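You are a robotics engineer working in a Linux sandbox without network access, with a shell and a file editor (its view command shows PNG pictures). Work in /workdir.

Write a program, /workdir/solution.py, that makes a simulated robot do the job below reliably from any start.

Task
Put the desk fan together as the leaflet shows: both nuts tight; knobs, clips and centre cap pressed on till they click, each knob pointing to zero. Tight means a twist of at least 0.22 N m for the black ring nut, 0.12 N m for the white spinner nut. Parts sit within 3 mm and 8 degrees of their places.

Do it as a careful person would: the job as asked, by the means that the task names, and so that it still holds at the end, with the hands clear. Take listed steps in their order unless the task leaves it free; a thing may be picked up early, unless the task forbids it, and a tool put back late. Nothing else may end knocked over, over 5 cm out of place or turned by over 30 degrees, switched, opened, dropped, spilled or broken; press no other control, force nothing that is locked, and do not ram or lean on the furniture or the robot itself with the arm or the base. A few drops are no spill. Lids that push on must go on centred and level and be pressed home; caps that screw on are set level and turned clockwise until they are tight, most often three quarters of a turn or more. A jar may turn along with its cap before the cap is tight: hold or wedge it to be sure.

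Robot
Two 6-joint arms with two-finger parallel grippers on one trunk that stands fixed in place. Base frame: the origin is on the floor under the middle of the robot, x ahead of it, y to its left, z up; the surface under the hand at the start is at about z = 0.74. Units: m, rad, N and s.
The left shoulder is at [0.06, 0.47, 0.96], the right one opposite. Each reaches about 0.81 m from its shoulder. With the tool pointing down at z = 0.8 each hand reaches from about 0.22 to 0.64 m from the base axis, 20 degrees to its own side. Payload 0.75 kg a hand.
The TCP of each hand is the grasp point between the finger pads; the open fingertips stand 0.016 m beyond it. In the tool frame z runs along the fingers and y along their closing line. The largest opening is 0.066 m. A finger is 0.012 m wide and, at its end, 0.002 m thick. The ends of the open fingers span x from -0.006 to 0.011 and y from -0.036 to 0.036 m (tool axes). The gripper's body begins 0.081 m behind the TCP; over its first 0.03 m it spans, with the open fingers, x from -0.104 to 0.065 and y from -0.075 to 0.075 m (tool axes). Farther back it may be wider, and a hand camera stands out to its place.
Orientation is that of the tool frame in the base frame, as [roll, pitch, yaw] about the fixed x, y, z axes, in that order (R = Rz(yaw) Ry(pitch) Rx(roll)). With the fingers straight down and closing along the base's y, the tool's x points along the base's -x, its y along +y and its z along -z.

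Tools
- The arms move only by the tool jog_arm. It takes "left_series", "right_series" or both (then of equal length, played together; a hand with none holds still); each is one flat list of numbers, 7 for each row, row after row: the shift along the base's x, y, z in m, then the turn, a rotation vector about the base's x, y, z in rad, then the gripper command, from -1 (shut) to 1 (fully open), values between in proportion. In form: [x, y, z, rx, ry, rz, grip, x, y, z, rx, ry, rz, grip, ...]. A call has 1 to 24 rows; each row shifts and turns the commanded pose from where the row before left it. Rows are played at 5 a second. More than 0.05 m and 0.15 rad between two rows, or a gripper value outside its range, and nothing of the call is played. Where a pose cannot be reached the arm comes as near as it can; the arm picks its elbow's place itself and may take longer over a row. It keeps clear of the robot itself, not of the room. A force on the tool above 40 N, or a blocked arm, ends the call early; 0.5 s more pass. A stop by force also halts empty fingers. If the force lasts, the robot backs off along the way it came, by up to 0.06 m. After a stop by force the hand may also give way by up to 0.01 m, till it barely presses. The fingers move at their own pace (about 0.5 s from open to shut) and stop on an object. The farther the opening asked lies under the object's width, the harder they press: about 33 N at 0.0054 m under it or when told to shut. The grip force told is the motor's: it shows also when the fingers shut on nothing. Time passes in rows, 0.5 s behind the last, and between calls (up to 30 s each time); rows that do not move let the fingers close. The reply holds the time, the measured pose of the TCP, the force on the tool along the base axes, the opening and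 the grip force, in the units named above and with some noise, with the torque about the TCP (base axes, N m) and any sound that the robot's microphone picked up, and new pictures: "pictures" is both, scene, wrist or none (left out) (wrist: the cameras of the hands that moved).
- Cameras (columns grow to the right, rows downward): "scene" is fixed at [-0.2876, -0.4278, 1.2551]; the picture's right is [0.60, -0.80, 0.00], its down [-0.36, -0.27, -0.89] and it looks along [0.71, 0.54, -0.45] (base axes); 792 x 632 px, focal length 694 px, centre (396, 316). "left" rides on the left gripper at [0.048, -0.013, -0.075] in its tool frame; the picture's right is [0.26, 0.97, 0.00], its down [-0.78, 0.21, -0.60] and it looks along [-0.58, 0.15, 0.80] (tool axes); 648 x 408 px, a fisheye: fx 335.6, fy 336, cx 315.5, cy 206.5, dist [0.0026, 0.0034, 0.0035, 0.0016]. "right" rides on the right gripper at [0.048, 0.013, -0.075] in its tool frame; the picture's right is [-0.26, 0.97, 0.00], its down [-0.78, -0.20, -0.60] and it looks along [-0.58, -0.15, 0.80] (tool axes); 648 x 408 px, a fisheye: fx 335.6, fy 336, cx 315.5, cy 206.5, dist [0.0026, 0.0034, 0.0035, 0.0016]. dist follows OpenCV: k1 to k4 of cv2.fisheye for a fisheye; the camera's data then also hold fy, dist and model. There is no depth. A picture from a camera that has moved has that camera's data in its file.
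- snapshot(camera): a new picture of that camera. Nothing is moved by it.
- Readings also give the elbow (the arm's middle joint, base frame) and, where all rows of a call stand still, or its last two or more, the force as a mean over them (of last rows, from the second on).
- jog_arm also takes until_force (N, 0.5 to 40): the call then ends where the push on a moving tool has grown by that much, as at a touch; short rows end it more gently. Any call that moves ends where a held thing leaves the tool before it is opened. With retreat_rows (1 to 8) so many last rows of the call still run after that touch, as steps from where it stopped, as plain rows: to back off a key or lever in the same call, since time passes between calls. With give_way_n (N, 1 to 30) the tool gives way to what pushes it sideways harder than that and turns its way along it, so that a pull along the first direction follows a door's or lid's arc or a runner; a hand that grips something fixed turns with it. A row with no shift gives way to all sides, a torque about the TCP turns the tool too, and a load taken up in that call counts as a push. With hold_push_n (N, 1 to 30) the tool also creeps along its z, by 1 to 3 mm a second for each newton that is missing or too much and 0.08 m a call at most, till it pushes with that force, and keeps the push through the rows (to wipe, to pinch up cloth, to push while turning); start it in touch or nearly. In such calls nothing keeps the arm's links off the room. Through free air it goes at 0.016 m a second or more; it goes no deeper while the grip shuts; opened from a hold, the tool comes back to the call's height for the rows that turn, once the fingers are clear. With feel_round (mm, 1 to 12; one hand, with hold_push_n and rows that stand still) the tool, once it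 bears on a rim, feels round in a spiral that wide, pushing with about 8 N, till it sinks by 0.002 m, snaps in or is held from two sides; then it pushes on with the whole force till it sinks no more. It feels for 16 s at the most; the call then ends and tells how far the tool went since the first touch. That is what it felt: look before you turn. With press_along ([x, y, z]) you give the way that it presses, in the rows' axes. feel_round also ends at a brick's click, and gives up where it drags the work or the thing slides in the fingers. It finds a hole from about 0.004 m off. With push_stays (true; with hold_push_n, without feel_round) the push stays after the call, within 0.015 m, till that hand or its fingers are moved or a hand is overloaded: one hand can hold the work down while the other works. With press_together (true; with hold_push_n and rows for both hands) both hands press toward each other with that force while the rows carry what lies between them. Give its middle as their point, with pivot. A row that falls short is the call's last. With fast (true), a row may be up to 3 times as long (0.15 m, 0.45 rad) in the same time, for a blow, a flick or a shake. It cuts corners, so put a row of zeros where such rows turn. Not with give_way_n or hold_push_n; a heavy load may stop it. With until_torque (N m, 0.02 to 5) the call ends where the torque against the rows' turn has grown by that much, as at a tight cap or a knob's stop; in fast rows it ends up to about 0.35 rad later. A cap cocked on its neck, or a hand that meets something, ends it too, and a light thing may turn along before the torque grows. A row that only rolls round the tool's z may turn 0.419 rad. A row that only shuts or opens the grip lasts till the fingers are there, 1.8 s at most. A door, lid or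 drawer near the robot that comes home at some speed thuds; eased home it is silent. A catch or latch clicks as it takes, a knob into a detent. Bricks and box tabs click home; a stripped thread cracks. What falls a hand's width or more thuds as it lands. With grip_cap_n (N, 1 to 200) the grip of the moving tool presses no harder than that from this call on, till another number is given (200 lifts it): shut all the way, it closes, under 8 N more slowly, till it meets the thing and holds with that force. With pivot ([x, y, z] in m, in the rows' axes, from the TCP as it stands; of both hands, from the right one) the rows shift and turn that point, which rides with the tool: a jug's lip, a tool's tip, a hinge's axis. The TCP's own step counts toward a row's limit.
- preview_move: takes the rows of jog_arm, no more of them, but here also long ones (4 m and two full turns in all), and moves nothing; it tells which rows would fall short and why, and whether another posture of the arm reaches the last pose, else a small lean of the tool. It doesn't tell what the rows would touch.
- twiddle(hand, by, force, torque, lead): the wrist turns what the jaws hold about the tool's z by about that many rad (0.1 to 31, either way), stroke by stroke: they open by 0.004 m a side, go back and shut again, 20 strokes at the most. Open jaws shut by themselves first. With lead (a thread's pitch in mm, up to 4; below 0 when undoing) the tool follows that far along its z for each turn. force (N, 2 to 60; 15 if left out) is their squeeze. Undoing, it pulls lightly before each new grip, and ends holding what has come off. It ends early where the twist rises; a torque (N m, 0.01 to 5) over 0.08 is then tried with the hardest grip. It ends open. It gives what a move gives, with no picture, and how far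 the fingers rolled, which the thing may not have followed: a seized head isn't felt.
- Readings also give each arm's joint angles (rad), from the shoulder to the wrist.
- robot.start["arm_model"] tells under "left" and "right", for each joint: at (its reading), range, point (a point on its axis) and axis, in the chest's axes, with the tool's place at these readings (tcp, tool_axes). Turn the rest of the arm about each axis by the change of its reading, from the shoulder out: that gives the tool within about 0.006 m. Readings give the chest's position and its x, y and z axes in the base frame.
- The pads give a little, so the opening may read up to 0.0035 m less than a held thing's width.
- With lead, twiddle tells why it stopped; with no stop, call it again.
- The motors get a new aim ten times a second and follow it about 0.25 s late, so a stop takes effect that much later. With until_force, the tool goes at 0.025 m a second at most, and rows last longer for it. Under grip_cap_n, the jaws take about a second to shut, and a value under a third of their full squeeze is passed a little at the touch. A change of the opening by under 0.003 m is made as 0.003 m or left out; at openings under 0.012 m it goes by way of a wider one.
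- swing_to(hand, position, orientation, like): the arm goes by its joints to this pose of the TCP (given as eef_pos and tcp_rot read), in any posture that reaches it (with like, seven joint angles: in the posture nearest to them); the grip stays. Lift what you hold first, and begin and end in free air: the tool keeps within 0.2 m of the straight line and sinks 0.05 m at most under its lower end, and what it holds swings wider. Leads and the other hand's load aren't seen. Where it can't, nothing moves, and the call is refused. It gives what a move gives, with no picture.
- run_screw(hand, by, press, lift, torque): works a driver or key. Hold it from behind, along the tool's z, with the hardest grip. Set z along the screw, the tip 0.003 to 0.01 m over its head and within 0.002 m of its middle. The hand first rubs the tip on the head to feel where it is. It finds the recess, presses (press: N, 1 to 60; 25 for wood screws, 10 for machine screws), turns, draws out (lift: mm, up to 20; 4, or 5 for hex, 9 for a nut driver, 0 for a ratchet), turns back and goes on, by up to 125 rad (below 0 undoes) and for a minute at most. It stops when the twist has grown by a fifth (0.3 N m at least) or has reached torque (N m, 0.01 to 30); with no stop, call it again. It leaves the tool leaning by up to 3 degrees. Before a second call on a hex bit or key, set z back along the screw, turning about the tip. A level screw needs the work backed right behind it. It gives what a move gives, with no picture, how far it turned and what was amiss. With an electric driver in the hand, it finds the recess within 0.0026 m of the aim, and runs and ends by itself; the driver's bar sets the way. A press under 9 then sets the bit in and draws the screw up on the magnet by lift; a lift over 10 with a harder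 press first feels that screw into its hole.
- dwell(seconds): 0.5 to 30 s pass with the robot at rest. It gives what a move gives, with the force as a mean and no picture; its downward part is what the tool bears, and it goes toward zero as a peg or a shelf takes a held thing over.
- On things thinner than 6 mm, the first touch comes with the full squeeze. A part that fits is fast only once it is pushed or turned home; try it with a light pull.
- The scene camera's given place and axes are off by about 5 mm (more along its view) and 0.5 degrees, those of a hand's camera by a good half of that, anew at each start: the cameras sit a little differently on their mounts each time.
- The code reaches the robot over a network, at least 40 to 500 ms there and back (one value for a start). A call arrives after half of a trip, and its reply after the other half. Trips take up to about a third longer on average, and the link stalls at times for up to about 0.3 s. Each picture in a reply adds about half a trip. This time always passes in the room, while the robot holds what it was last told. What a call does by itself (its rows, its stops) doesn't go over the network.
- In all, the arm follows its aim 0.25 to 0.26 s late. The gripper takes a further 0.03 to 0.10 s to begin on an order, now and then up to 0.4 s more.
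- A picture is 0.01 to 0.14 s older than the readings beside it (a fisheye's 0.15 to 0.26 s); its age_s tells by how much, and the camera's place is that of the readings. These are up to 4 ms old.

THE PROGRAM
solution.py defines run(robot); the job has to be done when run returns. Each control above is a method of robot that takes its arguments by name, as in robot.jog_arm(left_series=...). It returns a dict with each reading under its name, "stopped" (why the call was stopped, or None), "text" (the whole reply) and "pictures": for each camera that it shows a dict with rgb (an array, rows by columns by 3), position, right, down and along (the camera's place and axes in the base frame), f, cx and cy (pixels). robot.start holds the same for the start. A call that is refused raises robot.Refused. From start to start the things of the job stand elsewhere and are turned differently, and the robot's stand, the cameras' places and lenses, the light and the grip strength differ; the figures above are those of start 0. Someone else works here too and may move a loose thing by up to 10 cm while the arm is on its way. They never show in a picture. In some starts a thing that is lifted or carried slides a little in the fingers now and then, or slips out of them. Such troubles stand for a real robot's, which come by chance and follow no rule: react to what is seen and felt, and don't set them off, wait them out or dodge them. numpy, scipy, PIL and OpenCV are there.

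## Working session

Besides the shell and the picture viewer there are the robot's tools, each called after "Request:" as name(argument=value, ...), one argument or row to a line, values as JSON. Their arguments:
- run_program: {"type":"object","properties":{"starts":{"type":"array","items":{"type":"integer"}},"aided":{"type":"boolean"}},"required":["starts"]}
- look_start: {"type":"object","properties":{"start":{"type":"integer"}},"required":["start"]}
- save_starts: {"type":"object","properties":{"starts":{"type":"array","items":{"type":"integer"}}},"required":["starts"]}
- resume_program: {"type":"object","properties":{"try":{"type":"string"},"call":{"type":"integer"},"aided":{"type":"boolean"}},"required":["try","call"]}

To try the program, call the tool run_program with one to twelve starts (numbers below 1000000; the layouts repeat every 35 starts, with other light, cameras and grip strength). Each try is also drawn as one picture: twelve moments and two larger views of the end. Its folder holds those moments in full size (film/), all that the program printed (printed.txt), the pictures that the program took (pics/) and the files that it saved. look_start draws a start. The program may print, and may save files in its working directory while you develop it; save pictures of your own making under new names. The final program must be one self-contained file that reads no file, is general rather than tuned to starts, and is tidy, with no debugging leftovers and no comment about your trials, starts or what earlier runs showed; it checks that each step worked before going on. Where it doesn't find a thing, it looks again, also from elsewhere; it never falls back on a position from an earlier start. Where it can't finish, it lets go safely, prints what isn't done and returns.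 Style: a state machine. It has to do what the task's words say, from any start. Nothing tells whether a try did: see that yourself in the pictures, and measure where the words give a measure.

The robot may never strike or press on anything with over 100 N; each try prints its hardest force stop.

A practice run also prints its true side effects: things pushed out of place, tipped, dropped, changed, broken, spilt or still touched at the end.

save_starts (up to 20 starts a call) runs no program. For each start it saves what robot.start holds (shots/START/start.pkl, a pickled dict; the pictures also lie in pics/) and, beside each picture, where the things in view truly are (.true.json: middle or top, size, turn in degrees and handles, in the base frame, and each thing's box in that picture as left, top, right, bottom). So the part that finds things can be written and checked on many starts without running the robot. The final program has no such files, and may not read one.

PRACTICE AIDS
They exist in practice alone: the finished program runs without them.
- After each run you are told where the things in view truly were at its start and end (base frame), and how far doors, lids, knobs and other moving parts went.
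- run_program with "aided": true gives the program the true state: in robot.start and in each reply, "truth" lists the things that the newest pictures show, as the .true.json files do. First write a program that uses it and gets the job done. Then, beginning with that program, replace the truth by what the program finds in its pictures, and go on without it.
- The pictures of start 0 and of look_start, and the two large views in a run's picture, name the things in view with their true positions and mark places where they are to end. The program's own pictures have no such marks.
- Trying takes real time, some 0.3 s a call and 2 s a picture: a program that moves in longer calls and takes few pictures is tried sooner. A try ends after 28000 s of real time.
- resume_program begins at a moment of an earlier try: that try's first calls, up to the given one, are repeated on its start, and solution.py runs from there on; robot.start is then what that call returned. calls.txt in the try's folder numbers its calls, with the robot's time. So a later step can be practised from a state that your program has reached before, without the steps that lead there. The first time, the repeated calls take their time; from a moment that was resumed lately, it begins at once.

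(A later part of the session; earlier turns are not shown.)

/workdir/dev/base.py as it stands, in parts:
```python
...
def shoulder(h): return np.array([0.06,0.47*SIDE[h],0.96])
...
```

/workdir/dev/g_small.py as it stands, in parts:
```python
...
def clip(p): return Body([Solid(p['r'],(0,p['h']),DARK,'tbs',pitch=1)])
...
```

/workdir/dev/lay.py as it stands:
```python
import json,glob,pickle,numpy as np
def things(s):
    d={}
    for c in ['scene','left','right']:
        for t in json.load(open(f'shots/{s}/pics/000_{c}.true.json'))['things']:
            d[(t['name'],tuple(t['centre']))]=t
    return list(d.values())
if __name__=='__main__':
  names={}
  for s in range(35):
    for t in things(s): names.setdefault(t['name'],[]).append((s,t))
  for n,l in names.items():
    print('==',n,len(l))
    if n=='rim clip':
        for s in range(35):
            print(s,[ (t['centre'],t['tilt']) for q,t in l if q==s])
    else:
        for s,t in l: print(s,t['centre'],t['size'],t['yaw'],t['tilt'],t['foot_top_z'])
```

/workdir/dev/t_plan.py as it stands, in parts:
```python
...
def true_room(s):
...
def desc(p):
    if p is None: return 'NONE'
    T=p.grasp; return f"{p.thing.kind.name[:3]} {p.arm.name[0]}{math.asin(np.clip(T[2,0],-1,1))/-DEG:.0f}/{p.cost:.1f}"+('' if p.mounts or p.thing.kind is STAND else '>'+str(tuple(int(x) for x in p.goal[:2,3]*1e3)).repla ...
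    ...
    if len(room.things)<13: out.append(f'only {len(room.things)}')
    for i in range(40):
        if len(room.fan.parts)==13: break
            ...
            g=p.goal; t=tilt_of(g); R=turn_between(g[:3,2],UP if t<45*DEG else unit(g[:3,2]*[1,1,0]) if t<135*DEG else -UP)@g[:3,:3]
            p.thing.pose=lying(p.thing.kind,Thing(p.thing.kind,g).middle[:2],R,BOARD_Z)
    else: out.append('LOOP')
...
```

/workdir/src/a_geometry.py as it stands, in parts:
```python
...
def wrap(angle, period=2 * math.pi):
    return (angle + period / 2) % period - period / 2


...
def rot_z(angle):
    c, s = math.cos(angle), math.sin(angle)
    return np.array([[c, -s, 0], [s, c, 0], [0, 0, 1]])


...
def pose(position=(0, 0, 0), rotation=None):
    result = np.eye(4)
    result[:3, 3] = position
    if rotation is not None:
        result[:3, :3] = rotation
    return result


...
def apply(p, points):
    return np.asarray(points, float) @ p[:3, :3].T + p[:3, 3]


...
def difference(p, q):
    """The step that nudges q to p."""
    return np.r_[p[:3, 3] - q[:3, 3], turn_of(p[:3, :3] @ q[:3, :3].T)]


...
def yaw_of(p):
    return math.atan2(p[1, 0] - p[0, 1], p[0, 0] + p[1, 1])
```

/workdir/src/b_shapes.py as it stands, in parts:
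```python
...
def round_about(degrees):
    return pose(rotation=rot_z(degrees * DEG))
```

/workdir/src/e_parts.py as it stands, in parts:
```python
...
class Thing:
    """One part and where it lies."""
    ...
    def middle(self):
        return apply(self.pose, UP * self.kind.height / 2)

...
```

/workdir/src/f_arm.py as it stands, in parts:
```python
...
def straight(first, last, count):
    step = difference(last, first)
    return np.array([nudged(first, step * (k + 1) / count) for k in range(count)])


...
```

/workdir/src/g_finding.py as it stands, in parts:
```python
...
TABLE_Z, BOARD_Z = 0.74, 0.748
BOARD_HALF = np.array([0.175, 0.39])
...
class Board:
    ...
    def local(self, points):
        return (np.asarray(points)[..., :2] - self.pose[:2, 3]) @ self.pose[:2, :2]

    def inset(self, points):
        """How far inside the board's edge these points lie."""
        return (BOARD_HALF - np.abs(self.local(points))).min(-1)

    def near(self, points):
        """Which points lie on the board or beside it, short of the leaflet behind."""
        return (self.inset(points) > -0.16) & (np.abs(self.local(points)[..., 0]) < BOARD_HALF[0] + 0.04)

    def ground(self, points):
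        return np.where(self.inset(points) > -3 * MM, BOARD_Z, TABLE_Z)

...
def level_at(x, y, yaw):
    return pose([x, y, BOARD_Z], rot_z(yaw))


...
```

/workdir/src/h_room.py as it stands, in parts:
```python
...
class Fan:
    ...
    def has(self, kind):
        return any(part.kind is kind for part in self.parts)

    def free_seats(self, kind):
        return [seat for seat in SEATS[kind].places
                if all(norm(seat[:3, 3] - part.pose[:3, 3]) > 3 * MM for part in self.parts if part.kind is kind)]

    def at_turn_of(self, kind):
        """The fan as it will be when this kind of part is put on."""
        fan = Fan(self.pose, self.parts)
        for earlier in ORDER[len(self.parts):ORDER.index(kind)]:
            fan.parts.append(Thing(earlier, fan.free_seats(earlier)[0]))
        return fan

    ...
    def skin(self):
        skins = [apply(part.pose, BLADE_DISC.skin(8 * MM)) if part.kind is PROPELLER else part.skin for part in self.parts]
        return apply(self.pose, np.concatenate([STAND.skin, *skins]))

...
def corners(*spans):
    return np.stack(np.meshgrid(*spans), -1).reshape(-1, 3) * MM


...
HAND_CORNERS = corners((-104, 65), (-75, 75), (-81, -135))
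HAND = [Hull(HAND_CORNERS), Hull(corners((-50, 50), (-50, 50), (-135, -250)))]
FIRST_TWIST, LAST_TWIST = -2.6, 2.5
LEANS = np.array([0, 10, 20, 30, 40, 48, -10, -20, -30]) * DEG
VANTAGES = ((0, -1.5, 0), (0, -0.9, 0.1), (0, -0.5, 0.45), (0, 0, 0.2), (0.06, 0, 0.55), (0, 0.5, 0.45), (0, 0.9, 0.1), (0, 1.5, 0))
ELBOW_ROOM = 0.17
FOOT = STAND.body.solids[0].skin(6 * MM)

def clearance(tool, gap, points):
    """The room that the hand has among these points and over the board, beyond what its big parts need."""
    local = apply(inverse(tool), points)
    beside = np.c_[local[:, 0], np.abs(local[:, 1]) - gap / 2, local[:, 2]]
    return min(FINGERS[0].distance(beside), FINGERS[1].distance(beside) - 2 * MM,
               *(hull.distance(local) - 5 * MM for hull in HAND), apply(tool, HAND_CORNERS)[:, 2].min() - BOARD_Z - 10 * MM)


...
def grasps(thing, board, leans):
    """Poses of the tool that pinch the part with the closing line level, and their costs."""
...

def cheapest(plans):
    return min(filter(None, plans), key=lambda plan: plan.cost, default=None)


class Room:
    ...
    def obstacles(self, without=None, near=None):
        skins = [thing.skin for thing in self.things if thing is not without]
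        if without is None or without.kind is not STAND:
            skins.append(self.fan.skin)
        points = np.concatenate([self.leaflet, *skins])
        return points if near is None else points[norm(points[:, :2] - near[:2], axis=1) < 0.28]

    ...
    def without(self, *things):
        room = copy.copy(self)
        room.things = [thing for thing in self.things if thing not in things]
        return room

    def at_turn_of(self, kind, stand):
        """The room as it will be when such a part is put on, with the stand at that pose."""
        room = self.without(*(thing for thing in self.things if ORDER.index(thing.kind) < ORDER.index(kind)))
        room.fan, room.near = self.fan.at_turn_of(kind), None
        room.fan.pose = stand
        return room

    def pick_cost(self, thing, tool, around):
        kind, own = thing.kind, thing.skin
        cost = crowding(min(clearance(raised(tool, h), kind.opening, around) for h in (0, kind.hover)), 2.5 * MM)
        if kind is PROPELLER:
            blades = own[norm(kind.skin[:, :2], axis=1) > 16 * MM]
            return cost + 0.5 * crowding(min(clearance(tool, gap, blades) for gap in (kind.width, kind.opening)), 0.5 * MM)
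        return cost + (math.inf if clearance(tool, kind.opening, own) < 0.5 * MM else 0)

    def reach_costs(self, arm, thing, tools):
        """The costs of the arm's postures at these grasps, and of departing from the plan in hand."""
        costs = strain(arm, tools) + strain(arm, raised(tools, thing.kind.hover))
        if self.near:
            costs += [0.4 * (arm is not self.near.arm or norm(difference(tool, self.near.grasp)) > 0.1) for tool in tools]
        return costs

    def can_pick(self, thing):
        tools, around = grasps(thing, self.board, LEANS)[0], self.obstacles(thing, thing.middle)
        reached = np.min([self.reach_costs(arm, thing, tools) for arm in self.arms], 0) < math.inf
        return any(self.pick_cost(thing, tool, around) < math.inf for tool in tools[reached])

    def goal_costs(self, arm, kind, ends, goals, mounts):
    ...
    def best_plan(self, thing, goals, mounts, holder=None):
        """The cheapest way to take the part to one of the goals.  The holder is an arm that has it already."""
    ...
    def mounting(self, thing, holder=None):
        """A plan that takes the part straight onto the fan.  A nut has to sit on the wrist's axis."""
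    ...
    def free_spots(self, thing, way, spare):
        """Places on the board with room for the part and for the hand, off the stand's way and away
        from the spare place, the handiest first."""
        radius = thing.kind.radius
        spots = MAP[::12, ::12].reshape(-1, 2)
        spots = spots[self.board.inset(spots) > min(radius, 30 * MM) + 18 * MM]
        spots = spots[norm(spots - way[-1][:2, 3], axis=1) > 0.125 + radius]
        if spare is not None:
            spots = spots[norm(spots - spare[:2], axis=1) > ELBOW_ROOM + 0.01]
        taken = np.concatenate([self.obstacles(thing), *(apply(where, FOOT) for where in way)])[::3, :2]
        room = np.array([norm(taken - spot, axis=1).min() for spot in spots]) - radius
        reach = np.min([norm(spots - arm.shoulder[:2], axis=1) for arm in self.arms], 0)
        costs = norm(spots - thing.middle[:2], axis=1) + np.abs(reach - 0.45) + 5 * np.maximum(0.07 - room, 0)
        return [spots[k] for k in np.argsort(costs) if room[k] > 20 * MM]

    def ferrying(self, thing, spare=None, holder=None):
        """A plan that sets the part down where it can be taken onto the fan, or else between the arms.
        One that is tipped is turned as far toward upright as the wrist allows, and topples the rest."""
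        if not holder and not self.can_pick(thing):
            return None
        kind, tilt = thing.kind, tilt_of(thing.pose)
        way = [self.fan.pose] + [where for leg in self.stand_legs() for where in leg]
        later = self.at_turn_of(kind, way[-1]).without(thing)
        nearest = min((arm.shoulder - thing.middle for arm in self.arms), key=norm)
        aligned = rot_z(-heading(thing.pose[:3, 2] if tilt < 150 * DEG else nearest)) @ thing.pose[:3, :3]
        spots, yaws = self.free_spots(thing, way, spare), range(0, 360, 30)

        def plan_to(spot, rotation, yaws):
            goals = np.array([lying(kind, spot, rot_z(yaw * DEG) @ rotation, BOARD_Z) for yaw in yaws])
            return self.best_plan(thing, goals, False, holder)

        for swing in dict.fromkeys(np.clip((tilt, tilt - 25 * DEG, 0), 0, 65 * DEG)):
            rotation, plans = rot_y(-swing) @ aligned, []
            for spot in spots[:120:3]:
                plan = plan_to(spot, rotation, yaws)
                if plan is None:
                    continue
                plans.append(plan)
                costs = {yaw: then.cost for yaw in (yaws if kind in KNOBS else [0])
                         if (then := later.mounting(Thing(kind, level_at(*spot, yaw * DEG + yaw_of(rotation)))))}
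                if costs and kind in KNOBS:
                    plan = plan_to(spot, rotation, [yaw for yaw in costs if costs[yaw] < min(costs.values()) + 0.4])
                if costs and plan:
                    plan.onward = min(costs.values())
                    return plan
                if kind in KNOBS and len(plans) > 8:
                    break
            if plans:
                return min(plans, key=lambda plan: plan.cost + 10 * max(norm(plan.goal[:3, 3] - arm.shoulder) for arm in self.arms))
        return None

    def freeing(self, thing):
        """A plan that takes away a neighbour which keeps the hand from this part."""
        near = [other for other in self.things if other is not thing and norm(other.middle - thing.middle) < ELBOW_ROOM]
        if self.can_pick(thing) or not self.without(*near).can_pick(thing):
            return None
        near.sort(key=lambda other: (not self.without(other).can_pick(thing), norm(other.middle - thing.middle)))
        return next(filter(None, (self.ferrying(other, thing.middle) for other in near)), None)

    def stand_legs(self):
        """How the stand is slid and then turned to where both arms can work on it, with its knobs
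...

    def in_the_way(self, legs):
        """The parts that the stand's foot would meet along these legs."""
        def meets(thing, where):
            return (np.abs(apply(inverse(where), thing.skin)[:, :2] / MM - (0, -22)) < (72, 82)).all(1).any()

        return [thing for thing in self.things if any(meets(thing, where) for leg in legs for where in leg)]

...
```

```bash
cd /workdir/dev && cat > /tmp/q.py <<'E'
import sys; sys.path.insert(0,'/workdir/dev')
from t_plan import *
for s in range(35):
    room=true_room(s); b=room.board; legs=room.stand_legs()
    print(s,'board',(b.pose[:2,3]*1e3).round(),round(yaw_of(b.pose)/DEG,1),'inset',round(b.inset((0.355,0))*1e3),'stand',(room.fan.pose[:2,3]*1e3).round(),round(yaw_of(room.fan.pose)/DEG),'->',legs and (legs[-1][-1][:2,3]*1e3).round(),[t.kind.name[:4] for t in room.in_the_way(legs)])
room=true_room(14); print([(t.kind.name,(t.middle[:2]*1e3).round()) for t in room.things])
E
python /tmp/q.py
```

```text
0 board [452.  50.] 0.0 inset 78 stand [537.  91.] 94 -> [355. -15.] ['spee', 'time']
1 board [444. -38.] 0.0 inset 86 stand [478. -18.] 61 -> [355.  15.] ['spee', 'clip']
2 board [ 452. -150.] 0.0 inset 78 stand [ 507. -150.] -90 -> [355.   0.] ['whit', 'spac', 'time', 'clip']
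3 board [450. -46.] 1.0 inset 81 stand [505. -45.] -89 -> [355.   0.] ['spin', 'clip']
4 board [452. 150.] 0.0 inset 78 stand [551. 158.] -18 -> [355.  15.] ['clip', 'clip', 'clip', 'cent']
5 board [452. 150.] 0.0 inset 78 stand [539. 145.] -90 -> [355.   0.] ['teal', 'time']
6 board [459. -49.] -1.0 inset 70 stand [514. -49.] -91 -> [355. -15.] ['time']
7 board [447. -43.] 0.0 inset 83 stand [410. -24.] -77 -> [355. -15.] []
8 board [452. 150.] 0.0 inset 78 stand [507. 150.] -90 -> [355.   0.] ['teal', 'spee', 'clip', 'cent']
9 board [452. -50.] 0.0 inset 78 stand [577. -27.] -108 -> [355.   0.] ['spee', 'spin', 'clip']
10 board [453. -48.] 1.0 inset 78 stand [571. -77.] -105 -> [355.   0.] ['time', 'spin', 'clip', 'cent']
11 board [452. 100.] 0.0 inset 78 stand [588.  86.] -110 -> [355.   0.] ['teal', 'time']
12 board [453.  70.] 2.0 inset 75 stand [553.  91.] 23 -> [355.   0.] ['time', 'clip', 'clip']
13 board [452.  50.] 0.0 inset 78 stand [507.  50.] -90 -> [355. -15.] ['teal', 'time']
14 board [463. -32.] 0.0 inset 67 stand [390. -53.] -99 -> [358. -15.] []
15 board [452.  50.] 0.0 inset 78 stand [443.  75.] -81 -> [355.   0.] ['clip']
16 board [452.  50.] 0.0 inset 78 stand [405. 116.] -83 -> [355.   0.] []
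17 board [452.   0.] 0.0 inset 78 stand [524. -35.] -137 -> [355.   0.] ['time', 'clip']
18 board [447. -53.] 0.0 inset 83 stand [547. -42.] 34 -> [355.  15.] ['time']
19 board [451. -45.] 2.0 inset 81 stand [494. -26.] 5 -> [355.   0.] ['prop', 'clip']
20 board [466. -26.] -1.0 inset 64 stand [571. -35.] -63 -> [361.   0.] ['spee', 'clip', 'cent']
21 board [458. -52.] -1.0 inset 71 stand [513. -52.] -91 -> [355.   0.] ['time', 'clip']
22 board [452.  50.] 0.0 inset 78 stand [543.  53.] 115 -> [355.   0.] ['clip', 'clip', 'clip']
23 board [443.  57.] 0.0 inset 87 stand [554.  37.] -106 -> [355.   0.] ['spac']
24 board [444.  57.] 0.0 inset 86 stand [499.  57.] -90 -> [355.   0.] []
25 board [457.  47.] 0.0 inset 73 stand [556.  17.] 166 -> [355.  15.] ['clip']
26 board [455. -44.] -3.0 inset 73 stand [545.  22.] -100 -> [355. -15.] ['spee']
27 board [ 452. -150.] 0.0 inset 78 stand [ 507. -150.] -90 -> [355.   0.] ['whit', 'spee', 'ring', 'clip']
28 board [450.   5.] -2.0 inset 80 stand [417.  17.] -3 -> [355.   0.] ['spee', 'clip']
29 board [452.  63.] 1.0 inset 77 stand [581.  83.] -96 -> [355.  15.] []
30 board [455.  54.] -1.0 inset 76 stand [468.  23.] 101 -> [355.   0.] ['spee']
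31 board [440. -43.] 0.0 inset 90 stand [538.  12.] -7 -> [355. -15.] ['spee', 'time']
32 board [456.  56.] 0.0 inset 74 stand [583.  88.] -99 -> [355.   0.] ['clip']
33 board [507. 182.] 0.0 inset 23 stand [562. 182.] -90 -> [402.  -0.] ['teal', 'time', 'spin', 'clip', 'cent']
34 board [465. 119.] 0.0 inset 65 stand [491. 160.] -80 -> [360. -15.] ['clip', 'cent']
[('white guard', array([543., 172.])), ('teal guard', array([ 542., -238.])), ('propeller', array([340., 127.])), ('spacer', array([442., 335.])), ('speed knob', array([634.,  32.])), ('timer knob', array([ 429., -242.])), ('ring nut', array([628., 350.])), ('spinner nut', array([408., 290.])), ('clip', array([505.,  55.])), ('clip', array([ 446., -402.])), ('clip', array([ 407., -191.])), ('clip', array([ 597., -114.])), ('centre cap', array([ 331., -246.]))]
```

```bash
cd /workdir && python - <<'E'
import re
p='src/h_room.py'; s=open(p).read()
s=s.replace('''    def can_pick(self, thing):
        tools, around = grasps(thing, self.board, LEANS)[0], self.obstacles(thing, thing.middle)
        reached = np.min([self.reach_costs(arm, thing, tools) for arm in self.arms], 0) < math.inf
        return any(self.pick_cost(thing, tool, around) < math.inf for tool in tools[reached])
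''','''    def picks(self, thing):
        """The poses of the tool with which an arm could take the part."""
        tools, around = grasps(thing, self.board, LEANS)[0], self.obstacles(thing, thing.middle)
        reached = np.min([self.reach_costs(arm, thing, tools) for arm in self.arms], 0) < math.inf
        return (tool for tool in tools[reached] if self.pick_cost(thing, tool, around) < math.inf)

    def can_pick(self, thing):
        return next(self.picks(thing), None) is not None
''')
s=s.replace('''        """Places on the board with room for the part and for the hand, off the stand's way and away
        from the spare place, the handiest first."""''','''        """Places on the board with room for the part and for the hand, the handiest first.  They
        lie off the stand's way, and clear of the hand at the spare pose."""''')
s=s.replace('''            spots = spots[norm(spots - spare[:2], axis=1) > ELBOW_ROOM + 0.01]
''','''            spots = spots[[clearance(spare, FULL_GAP, thing.kind.skin + [*spot, BOARD_Z]) > 14 * MM for spot in spots]]
''')
a=s.index('        near = [other for other in self.things if other is not thing and norm(other.middle - thing.middle) < ELBOW_ROOM]')
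b=s.index('    def in_the_way')
s=s[:a]+'''        if self.can_pick(thing):
            return None
        others = [other for other in self.things if other is not thing and norm(other.middle - thing.middle) < 0.3]
        options = [(tool, [other for other in others if self.pick_cost(thing, tool, other.skin) == math.inf])
                   for tool in self.without(*others).picks(thing)]
        options.sort(key=lambda option: trouble(option[1]))
        return next(filter(None, (self.ferrying(other, tool) for tool, hindering in options[:6] for other in hindering)), None)

    def stand_legs(self):
        """How the stand is slid and then turned to where both arms can work on it, with its knobs
        toward the robot: for each leg, the poses along it."""
        def reach(spot):
            return min(norm(spot - arm.shoulder[:2]) for arm in self.arms)

        if self.fan.has(WHITE_GUARD):
            return []
        here, yaw = self.fan.pose[:2, 3], yaw_of(self.fan.pose)
        x = 0.355 + np.clip(0.07 - self.board.inset((0.355, 0)), 0, 0.055)
        facing = yaw if abs(wrap(yaw + 90 * DEG)) < 35 * DEG else -90 * DEG
        if abs(here[0] - x) < 0.022 and abs(here[1]) < 0.045 and reach(here) < 0.572:
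            routes = [[here]]
        else:
            spots = sorted(((x, y) for y in (0, -0.015, 0.015, -0.035, 0.035)), key=lambda spot: reach(spot) > 0.562)[:3]
            routes = [[*corner, spot] for spot in spots if reach(spot) < 0.568
                      for corner in ([], [(spot[0], here[1])], [(here[0], spot[1])])]
        ways = []
        for route in routes:
            stops = [level_at(*spot, yaw) for spot in (here, *route)] + [level_at(*route[-1], facing)]
            steps = [norm(difference(b, a) / [1, 1, 1, 10, 10, 10]) for a, b in zip(stops, stops[1:])]
            ways.append([straight(a, b, math.ceil(step / 0.022)) for a, b, step in zip(stops, stops[1:], steps) if step > 8 * MM])
        return min(ways, key=lambda legs: trouble(self.in_the_way(legs)) + 0.8 * len(legs))

'''+s[b:]
s=s.replace("ELBOW_ROOM = 0.17\n","")
s=s.replace('''def cheapest(plans):''','''def trouble(things):
    """The cost of moving these parts aside."""
    return sum(1 if thing.kind.small else 4 for thing in things)


def cheapest(plans):''')
open(p,'w').write(s)
E
cd dev; (timeout 550 python t_plan.py 0 > /tmp/a.txt 2>&1 & timeout 550 python t_plan.py 1 > /tmp/b.txt 2>&1; wait; cat /tmp/a.txt /tmp/b.txt | cut -c1-400)
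```

```text
0 spe r-0/0.1>(400,-223), tim r-0/0.0>(352,-175), sta l20/0.3, sta r-0/0.1, spi l-0/0.1>(496,400), cli r-30/0.9>(400,-175) 24
2 spa l-0/0.0>(376,136), tim l-0/0.0>(448,112), cli l-0/0.0>(304,136), cli r-0/0.0>(376,-271), sta r-0/0.0, sta r-0/0.0 18
4 cli r10/0.2>(304,-151), cli r10/0.2>(424,-151), cli r-0/0.0>(376,-151), cen l10/0.2>(328,184), sta l10/0.1, sta l-0/0.0, spe l-10/0.4>(472,112), cli r20/2.7 21
6 tim r-0/0.0>(400,-175), sta r20/0.3, spi l-30/0.9>(400,160), cli r20/2.8 16
8 pro l-0/0.0>(328,304), cli r-0/0.0>(376,-151), cen r20/0.3>(544,-175), sta l-0/0.0, sta l-0/0.0, tim l30/0.8>(568,184), rin l-0/0.2>(496,424) 14
10 tim l-0/0.1>(424,136), spi r-0/0.0>(328,-175), cli r10/0.1>(424,-199), cen r-0/0.0>(376,-151), sta r30/0.5, rin l-0/0.1>(520,304), cli r-20/0.5>(448,-223) 20
12 tim l-0/0.0>(304,232), cli r20/0.4>(424,-247), cli l10/0.2>(304,136), sta l20/0.3, sta r-0/0.0 18
14 sta r-0/0.0, NONE speed knob 0
16 sta l-0/0.0, tim r20/1.2>(496,-55), rin l-10/0.9>(544,400), cli r-10/0.4>(400,-151), cen r-0/0.0>(328,-175) 14
18 tim r-0/0.0>(400,-151), sta r30/0.5, sta l-0/0.0, cli r-20/0.6>(304,-151), cli r20/2.5 19
20 spe r-0/0.0>(376,-175), cli r-0/0.1>(400,-247), cen r-0/0.0>(424,-151), sta r30/0.8 15
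22 cli r-0/0.1>(376,-151), cli l-0/0.0>(304,160), cli l-0/0.0>(400,160), sta l30/0.5, sta l-0/0.1, spe l-0/0.2>(448,400), tim r-0/0.0>(400,-223), rin l-0/0.1>(496,400) 22
24 sta l20/0.3, spi l-0/0.1>(496,400), cli r48/2.0>(376,-151) 18
26 spe r-0/0.0>(328,-151), sta l30/0.5, tim l-0/0.1>(472,256), rin l-0/0.0>(472,304), cli r20/2.5 16
28 spe l-0/0.0>(376,160), cli l-0/0.0>(304,136), sta l10/0.1, sta r-0/0.0, rin l40/1.9>(496,184) 16
30 spe r20/0.4>(400,-175), sta l20/0.3, sta l-0/0.1, rin l-10/0.6>(496,376), cli r40/1.7>(520,-181), cli r-20/1.8>(520,-178) 11
32 cli l-0/0.0>(424,184), sta l30/0.5, spa l30/0.7>(496,350) 12
34 cli r30/0.6>(400,-175), cen r-0/0.0>(328,-223), sta l10/0.1, cli r-30/2.3, cli r-30/1.8>(424,-199) 18
1 spe l-0/0.0>(352,160), cli r-0/0.0>(400,-127), sta r20/0.3, sta l-0/0.1, spi l40/1.9>(304,160), cli r-10/0.4>(376,-151), cli r10/2.3, cli r40/1.5>(496,-175), cli r20/2.5 25
3 spi l-0/0.0>(352,136), sta r30/0.4, sta r20/0.5, tim r30/2.2>(568,-79), rin l-0/0.1>(496,304), spi l-10/0.4>(376,160), cli r-30/0.9>(352,-175) 19
5 tim r30/0.7>(400,-199), spi l-0/0.0>(424,256), cli l-0/0.0>(376,256), sta l10/0.1, sta l-0/0.0, rin l-0/0.1>(496,496), cli r-20/2.8 18
7 sta r10/0.1, spe l-0/0.2>(352,304), spa r30/0.7>(520,-55) 13
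9 spe r20/0.5>(376,-151), spi l-0/0.0>(472,304), cli r10/0.2>(376,-247), sta r40/0.9, tim r40/2.3, rin l-20/0.9>(568,256), cli r-10/0.5>(304,-151), cli r20/2.4 18
11 tim l-0/0.0>(424,232), sta l30/0.5, sta l-0/0.0, cli r-30/0.9>(400,-175) 19
13 spe l-0/0.0>(328,160), tim l-0/0.0>(400,160), sta l20/0.3, rin l30/1.6>(520,160), spi l40/1.1>(473,258), cli r20/2.7 27
15 cli r-0/0.1>(400,-127), sta l-0/0.0, tim r-0/0.0>(400,-295), spi l-0/0.4>(328,160), cli r-10/0.4>(424,-151) 18
17 tim r-0/0.1>(376,-175), cli r-0/0.0>(400,-127), sta r20/0.5, sta l-0/0.0, spe l-0/0.2>(472,352), cli r-10/0.5>(424,-151), cen r-0/0.1>(496,-343) 25
19 only 12, pro l-0/0.0>(328,232), cli r-0/0.0>(376,-271), sta r20/0.3, sta l-0/0.0, spe l-0/0.2>(328,136), rin l-10/0.6>(544,304), cli r-10/0.4>(400,-199) 20
21 cli r-0/0.0>(328,-127), sta r30/0.5, sta l30/0.5, rin l-0/0.1>(472,280), cli r-10/0.3>(376,-151), cli r40/1.2>(448,-175), cli r20/2.3 21
23 spa l-0/0.0>(400,184), sta l30/0.5, cli r-30/0.9>(400,-175) 14
25 cli r10/0.1>(424,-127), sta l30/0.7, sta l-0/0.0, rin l-0/0.0>(520,376), cli r-20/0.6>(376,-151), cli r48/1.9>(378,-151), cli r20/2.5, cen r-30/1.2>(328,-151) 19
27 spe r-0/0.0>(448,-271), rin l-0/0.0>(328,160), sta r-0/0.0, sta r-0/0.0, cli r48/1.6>(424,-151) 16
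29 sta l30/0.5, rin l-10/0.4>(424,160), cli r-30/1.0>(328,-199), cli r20/2.6, cli r48/1.3>(448,-247), cli r20/2.4 25
31 spe r-0/0.1>(424,-199), tim r-0/0.0>(304,-175), sta l30/0.5, sta r-0/0.0, spi l40/1.5>(304,136), cli r-20/0.6>(400,-175) 22
```

```bash
cd /workdir/dev && tail -2 /tmp/b.txt | cut -c1-600; cat > /tmp/q.py <<'E'
import sys; sys.path.insert(0,'/workdir/dev')
from t_plan import *
room=true_room(14); room.fan.pose=room.stand_legs()[-1][-1]
th=[t for t in room.things if t.kind is SPEED_KNOB][0]
print(room.can_pick(th), room.mounting(th))
others=[o for o in room.things if o is not th and norm(o.middle-th.middle)<.3]
for tool in room.without(*others).picks(th):
    print(tool[:3,3].round(3),tool[:3,2].round(2),[(o.kind.name,room.can_pick(o)) for o in others if room.pick_cost(th,tool,o.skin)==math.inf])
print(desc(room.ferrying(th)))
E
timeout 300 python /tmp/q.py
```

```text
29 sta l30/0.5, rin l-10/0.4>(424,160), cli r-30/1.0>(328,-199), cli r20/2.6, cli r48/1.3>(448,-247), cli r20/2.4 25
31 spe r-0/0.1>(424,-199), tim r-0/0.0>(304,-175), sta l30/0.5, sta r-0/0.0, spi l40/1.5>(304,136), cli r-20/0.6>(400,-175) 22
False None
[0.6 0.  0.8] [ 0.5 -0.6 -0.7] [('white guard', True)]
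[0.6 0.  0.8] [ 0.6 -0.5 -0.7] [('white guard', True)]
[0.6 0.  0.8] [ 0.6 -0.4 -0.7] [('white guard', True)]
NONE
```

```bash
cd /workdir && python - <<'E'
p='src/h_room.py'; s=open(p).read()
s=s.replace('''        lie off the stand's way, and clear of the hand at the spare pose."""''','''        lie off the stand's way and the spare points."""''')
s=s.replace('''        if spare is not None:
            spots = spots[[clearance(spare, FULL_GAP, thing.kind.skin + [*spot, BOARD_Z]) > 14 * MM for spot in spots]]
        taken = np.concatenate([self.obstacles(thing), *(apply(where, FOOT) for where in way)])[::3, :2]
''','''        taken = np.concatenate([self.obstacles(thing)[::3], *(apply(where, FOOT[::3]) for where in way), *spare])[:, :2]
''')
s=s.replace("def ferrying(self, thing, spare=None, holder=None):","def ferrying(self, thing, spare=(), holder=None):")
s=s.replace('''        spots, yaws = self.free_spots(thing, way, spare), range(0, 360, 30)
''','''        spots, yaws = self.free_spots(thing, way, spare), range(0, 360, 30)
        if not spots and not kind.small and not holder:
            return self.making_room(thing, way, spare)
''')
s=s.replace('''    def freeing(self, thing):''','''    def making_room(self, thing, way, spare):
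        """A plan that takes a small part off a place where this large one could then lie."""
        small = [other for other in self.things if other.kind.small]
        options = [(spot, [other for other in small if norm(other.skin[:, :2] - spot, axis=1).min() < thing.kind.radius + 22 * MM])
                   for spot in self.without(*small).free_spots(thing, way, spare)]
        spot, crowd = min(options, key=lambda option: len(option[1]), default=(None, []))
        return next(filter(None, (self.ferrying(other, (*spare, thing.kind.skin + [*spot, 0])) for other in crowd)), None)

    def freeing(self, thing):''')
s=s.replace('''        return next(filter(None, (self.ferrying(other, tool) for tool, hindering in options[:6] for other in hindering)), None)
''','''        for tool, hindering in options[:6]:
            hand = apply(tool, HAND_POINTS)
            spare = hand[hand[:, 2] < BOARD_Z + 55 * MM], thing.skin
            if plan := next(filter(None, (self.ferrying(other, spare) for other in hindering)), None):
                return plan
        return None
''')
s=s.replace('''HAND = [Hull''','''HAND_POINTS = np.r_[corners(np.linspace(-104, 65, 9), np.linspace(-75, 75, 7), (-81, -108, -135)),
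                    corners((-25, 0, 25), np.linspace(-45, 45, 5), (0, -30, -55))]
HAND = [Hull''')
open(p,'w').write(s)
E
cd dev; sed -i 's/for i in range(40):/for i in range(26):/' t_plan.py; (timeout 400 python t_plan.py 0 14 > /tmp/a.txt 2>&1 & timeout 400 python t_plan.py 1 33 > /tmp/b.txt 2>&1; wait; cat /tmp/a.txt /tmp/b.txt | cut -c1-700)
```

```text
14 sta r-0/0.0, spa l-0/0.0>(328,256), spi l-0/0.0>(424,184), whi l-0/0.0>(496,304), spe l48/3.0>(544,136), cli r20/2.4, cli l40/2.4 13
33 spi l-0/0.1>(448,328), cli l-0/0.0>(376,304), cen r20/0.5>(448,-103), sta l10/0.1, sta l-0/0.0, cli l48/1.9>(448,184), cli r30/0.8>(376,-103), cli r-10/0.4>(376,-127), cli r-0/0.2>(376,-127), cli r-0/0.2>(376,-127), cli r-0/0.2>(376,-127), cli r-0/0.2>(376,-127), cli r-0/0.2>(376,-127), cli r-0/0.2>(376,-127), cli r-0/0.2>(376,-127), LOOP 164
```

```bash
cd /workdir/dev && cat > /tmp/q.py <<'E'
import sys; sys.path.insert(0,'/workdir/dev')
from t_plan import *
room=true_room(33)
for y in (0.035,0.015,0.0,-0.035):
  for yaw in (-90,-70,-110):
    later=room.at_turn_of(CLIP,level_at(.402,y,yaw*DEG)); later.things=[]
    print(y,yaw)
    for seat in later.fan.free_seats(CLIP):
        g=np.array([later.fan.pose@seat@round_about(y) for y in range(0,360,10)])
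        if g[0,0,3]>.42: print('  ',(g[0,:2,3]*1e3).round(),[desc(later.best_plan(Thing(CLIP,level_at(*p,0)),g,True)) for p in((.424,.304),(.616,-.175),(.376,-.127),(.5,-.16),(.5,.2))])
E
timeout 500 python /tmp/q.py
```

```text
0.035 -90
   [462. -25.] ['cli l20/2.0', 'NONE', 'NONE', 'NONE', 'cli l20/1.9']
   [462.  95.] ['cli l-0/0.9', 'NONE', 'NONE', 'NONE', 'cli l10/0.8']
0.035 -70
   [478.  -1.] ['cli l20/2.0', 'NONE', 'NONE', 'NONE', 'cli l20/1.9']
   [438. 111.] ['cli l-0/0.8', 'NONE', 'NONE', 'NONE', 'cli l10/0.8']
0.035 -110
   [438. -41.] ['cli l20/2.0', 'cli r30/1.2', 'cli r10/1.0', 'cli r10/0.8', 'cli l20/1.9']
   [478.  71.] ['cli l-0/1.5', 'NONE', 'NONE', 'NONE', 'cli l10/1.5']
0.015 -90
   [462. -45.] ['cli l20/2.8', 'cli r30/1.8', 'cli r30/2.0', 'cli r20/1.7', 'cli l20/2.7']
   [462.  75.] ['cli l-0/0.9', 'NONE', 'NONE', 'NONE', 'cli l-0/0.9']
0.015 -70
   [478. -21.] ['cli l20/2.5', 'NONE', 'NONE', 'NONE', 'cli l20/2.5']
   [438.  91.] ['cli l-0/0.8', 'NONE', 'NONE', 'NONE', 'cli l10/0.8']
0.015 -110
   [438. -61.] ['NONE', 'cli r20/1.2', 'cli r30/1.4', 'cli r10/0.8', 'NONE']
   [478.  51.] ['cli l10/2.2', 'NONE', 'NONE', 'NONE', 'cli l10/2.2']
0.0 -90
   [462. -60.] ['NONE', 'cli r30/1.3', 'cli r-20/1.9', 'cli r20/1.1', 'NONE']
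   [462.  60.] ['cli l10/1.2', 'NONE', 'NONE', 'NONE', 'cli l20/1.1']
0.0 -70
   [478. -36.] ['NONE', 'NONE', 'NONE', 'NONE', 'NONE']
   [438.  76.] ['cli l-0/0.8', 'NONE', 'NONE', 'NONE', 'cli l10/0.8']
0.0 -110
   [438. -76.] ['NONE', 'cli r20/1.2', 'cli r-20/1.7', 'cli r10/0.8', 'NONE']
   [478.  36.] ['NONE', 'NONE', 'NONE', 'NONE', 'NONE']
-0.035 -90
   [462. -95.] ['NONE', 'cli r20/1.2', 'cli r48/2.1', 'cli r30/1.3', 'NONE']
   [462.  25.] ['NONE', 'cli r20/2.1', 'NONE', 'NONE', 'NONE']
-0.035 -70
   [478. -71.] ['NONE', 'cli r20/2.2', 'NONE', 'cli r-0/1.6', 'NONE']
   [438.  41.] ['cli l10/0.8', 'cli r20/2.2', 'NONE', 'cli r20/2.5', 'cli l10/0.8']
-0.035 -110
   [ 438. -111.] ['NONE', 'cli r20/1.2', 'cli r48/2.2', 'cli r30/1.3', 'NONE']
   [478.   1.] ['NONE', 'cli r20/2.1', 'NONE', 'NONE', 'NONE']
```

```bash
cd /workdir && python - <<'E'
p='src/h_room.py'; s=open(p).read()
s=s.replace("for spot in spots[:120:3]:","for spot in spots[:120:3] + spots[120::2]:")
s=s.replace('''            if plans:
                return min(plans, key''','''            plans = [plan for plan in plans if holder or not thing.upright or norm(plan.goal[:2, 3] - thing.middle[:2]) > 30 * MM]
            if plans:
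                return min(plans, key''')
open(p,'w').write(s)
E
cd dev; timeout 500 python t_plan.py 1 33
```

```text
33 spi l-0/0.1>(448,328), cli l-0/0.0>(376,304), cen r20/0.5>(448,-103), sta l10/0.1, sta l-0/0.0, cli l48/1.9>(448,184), cli r30/0.8>(376,-103), cli r-10/0.3>(400,-151), cli r-0/0.1>(376,-127), cli r-0/0.0>(400,-151), cli r-0/0.1>(376,-127), cli r-0/0.0>(400,-151), cli r-0/0.1>(376,-127), cli r-0/0.0>(400,-151), cli r-0/0.1>(376,-127), LOOP 236
```

```bash
cd /workdir/dev && cat > /tmp/q.py <<'E'
import sys; sys.path.insert(0,'/workdir/dev')
from t_plan import *
room=true_room(33)
for kind,y in ((CLIP,.035),(WHITE_GUARD,.035)):
  later=room.at_turn_of(kind,level_at(.402,y,-90*DEG)); later.things=[]
  for x in np.arange(.66,.27,-.03):
    row=''
    for yy in np.arange(.25,-.22,-.025):
        th=Thing(CLIP,level_at(x,yy,0)); c=0
        for i,a in enumerate(room.arms):
            r=copy.copy(later); r.arms=[a]; c+=(1+i)*r.can_pick(th)
        row+=' LRB'[c]
    print(round(x,2),row)
E
timeout 500 python /tmp/q.py
```

```text
0.66 LLLLLLLL     RRRRRR
0.63 LLLLLLLLLL RRRRRRRR
0.6 LLLLLLLLLLRRRRRRRRR
0.57 LLLLLLLLLLRRRRRRRRR
0.54 LLLLLLL     RRRRRRR
0.51 LLLLLLL    RRRRRRRR
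0.48 LLLLLLL    RRRRRRRR
0.45 LLLLLL      RRRRRRR
0.42 LLLLLL      RRRRRRR
0.39 LLLLLL      RRRRRRR
0.36 LLLLLL      RRRRBRR
0.33 LLLLLL      BRRBBBB
0.3 LLBLLLBB   BBBBBBBB
0.27 LBBBBBBBBBBBBBBBBBB
0.66 LLLLLLLL     RRRRRR
0.63 LLLLLLLLLL RRRRRRRR
0.6 LLLLLLLLLLBRRRRRRRR
0.57 LLLLLLLLLBBRRRRRRRR
0.54 LLLLLLLLBBBRRRRRRRR
0.51 LLLLLLLLLBBRRRRRRRR
0.48 LLLLLLLLLBRRRRRRRRR
0.45 LLLLLLL    RRRRRRRR
0.42 LLLLLL      RRRBRRR
0.39 LLLLLL      RBBBBBR
0.36 LLLLBL      RBBBBBR
0.33 LLLBBL      BBBBBBB
0.3 LLBBBBBB   BBBBBBBB
0.27 LBBBBBBBBBBBBBBBBBB
```

```bash
cd /workdir && python - <<'E'
p='src/h_room.py'; s=open(p).read()
s=s.replace('''        spots = spots[self.board.inset(spots) > min(radius, 30 * MM) + 18 * MM]
''','''        before = thing.kind.small & (np.abs(self.board.local(spots)[:, 0] + BOARD_HALF[0] + radius + 24 * MM) < 12 * MM)
        spots = spots[before | (self.board.inset(spots) > min(radius, 30 * MM) + 18 * MM)]
''')
s=s.replace('''        return [spots[k] for k in np.argsort(costs) if room[k] > 20 * MM]''','''        return [spots[k] for k in np.argsort(costs + (self.board.inset(spots) < 0)) if room[k] > 20 * MM]''')
s=s.replace('''        """Places on the board with room for the part and for the hand, the handiest first.  They
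        lie off''','''        """Places on or just before the board with room for the part and the hand, the handiest first.
        They lie off''')
s=s.replace("rot_z(yaw * DEG) @ rotation, BOARD_Z) for yaw in yaws])","rot_z(yaw * DEG) @ rotation, self.board.ground(spot)) for yaw in yaws])")
open(p,'w').write(s)
p='src/g_finding.py'; s=open(p).read()
s=s.replace("(np.abs(self.local(points)[..., 0]) < BOARD_HALF[0] + 0.04)","(np.abs(self.local(points)[..., 0] + 0.015) < BOARD_HALF[0] + 0.055)")
open(p,'w').write(s)
p='dev/t_plan.py'; s=open(p).read()
s=s.replace("middle[:2],R,BOARD_Z)","middle[:2],R,room.board.ground(g[:3,3]))")
open(p,'w').write(s)
E
cd dev; timeout 500 python t_plan.py 1 33
```

```text
33 spi l-0/0.1>(448,328), cli l-0/0.0>(376,304), cen r20/0.5>(448,-103), sta l10/0.1, sta l-0/0.0, cli l48/1.9>(448,184), cli r48/3.0>(304,184) 41
```

```bash
cd /workdir && ls runs | tail -5; ls runs/034_start0 runs/034_start0/pics | head -30; cat runs/034_start0/calls.txt | head -5; grep -h "heard" -r runs/*/printed.txt | sed 's/.*\(heard[^|]*\).*/\1/' | cut -c1-120 | sort | uniq -c | sort -rn | head; grep -h -o "stopped[^|]*" -r runs/*/printed.txt | cut -c1-150 | sort | uniq -c | sort -rn | head -20
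```

```text
034_start30
034_start32
034_start33
034_start4
034_start7
runs/034_start0:
cal.pkl
calls.txt
film
film.png
pics
printed.txt
rec.pkl
solution.py
things.pkl

runs/034_start0/pics:
000_left.json
000_left.png
000_right.json
000_right.png
000_scene.json
000_scene.png
004_scene.json
004_scene.png
005_left.json
005_left.png
006_left.json
006_left.png
008_left.json
008_left.png
009_left.json
009_left.png
011_left.json
011_left.png
1 2.8 s jog_arm
2 6.3 s jog_arm
3 6.8 s snapshot
4 9.1 s jog_arm
5 12.0 s jog_arm
      1 heard: snap [([0.364, 0.026, 0.912], 0), ([0.364, 0.026, 0.894], 0)]
      1 heard: snap [([0.314, -0.041, 0.883], 0), ([0.363, 0.027, 0.894], 0)]
      1 heard: snap
      5 stopped', 'text', 'taken', 'truth', 'pictures']
      2 stopped in row 2 (right hand): it sank and bears again, or
      2 stopped in row 2 (right hand): it sank and bears again, o
      1 stopped: the arm has no room for the strokes
      1 stopped in row 9 (left hand): the force on the tool passed its limit at 50 N (the readings are from after the stop); the commanded pose is now the mea
      1 stopped in row 6 (left hand): the held t ([0.363, 0.028, 0.897], -31.0) ([0.341, 0.025, 0.82], -83.0)
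      1 stopped in row 5 (left hand): the force on the tool passed its limit at 51 N (the readings are from after the stop); the commanded pose is now the mea
      1 stopped in row 4 (right hand): it sank and bears again, or is held from two sides; the commanded pose is now the measured one
      1 stopped in row 4 (left hand): the torque ([0.36, 0.018, 0.846], -39.0) ([0.338, 0.018, 0.82], -89.0)
      1 stopped in row 3 (left hand): the force on the tool passed its limit at 40 N (the readings are from after the stop); the commanded pose is now the mea
      1 stopped in row 2 (right hand): it sank and bears again, or is held from two sides; the commanded pose is now the measured one
      1 stopped in row 2 (right hand): it sank and bears again, or is 
      1 stopped in row 2 (right hand): it sank and bears again, or is
      1 stopped in row 2 (left hand): it sank and bears again, or is held from two sides; the commanded pose is now the measured one
      1 stopped in row 12 (left hand): the torque grew by the amount asked; the commanded pose is now the measured one
      1 stopped in row 12 (left hand): the torqu ([0.364, 0.027, 0.89], -8.0) ([0.342, 0.024, 0.82], -84.0)
      1 stopped in row 10 (right hand): the held thing left the tool; the commanded pose is now the measured one
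```

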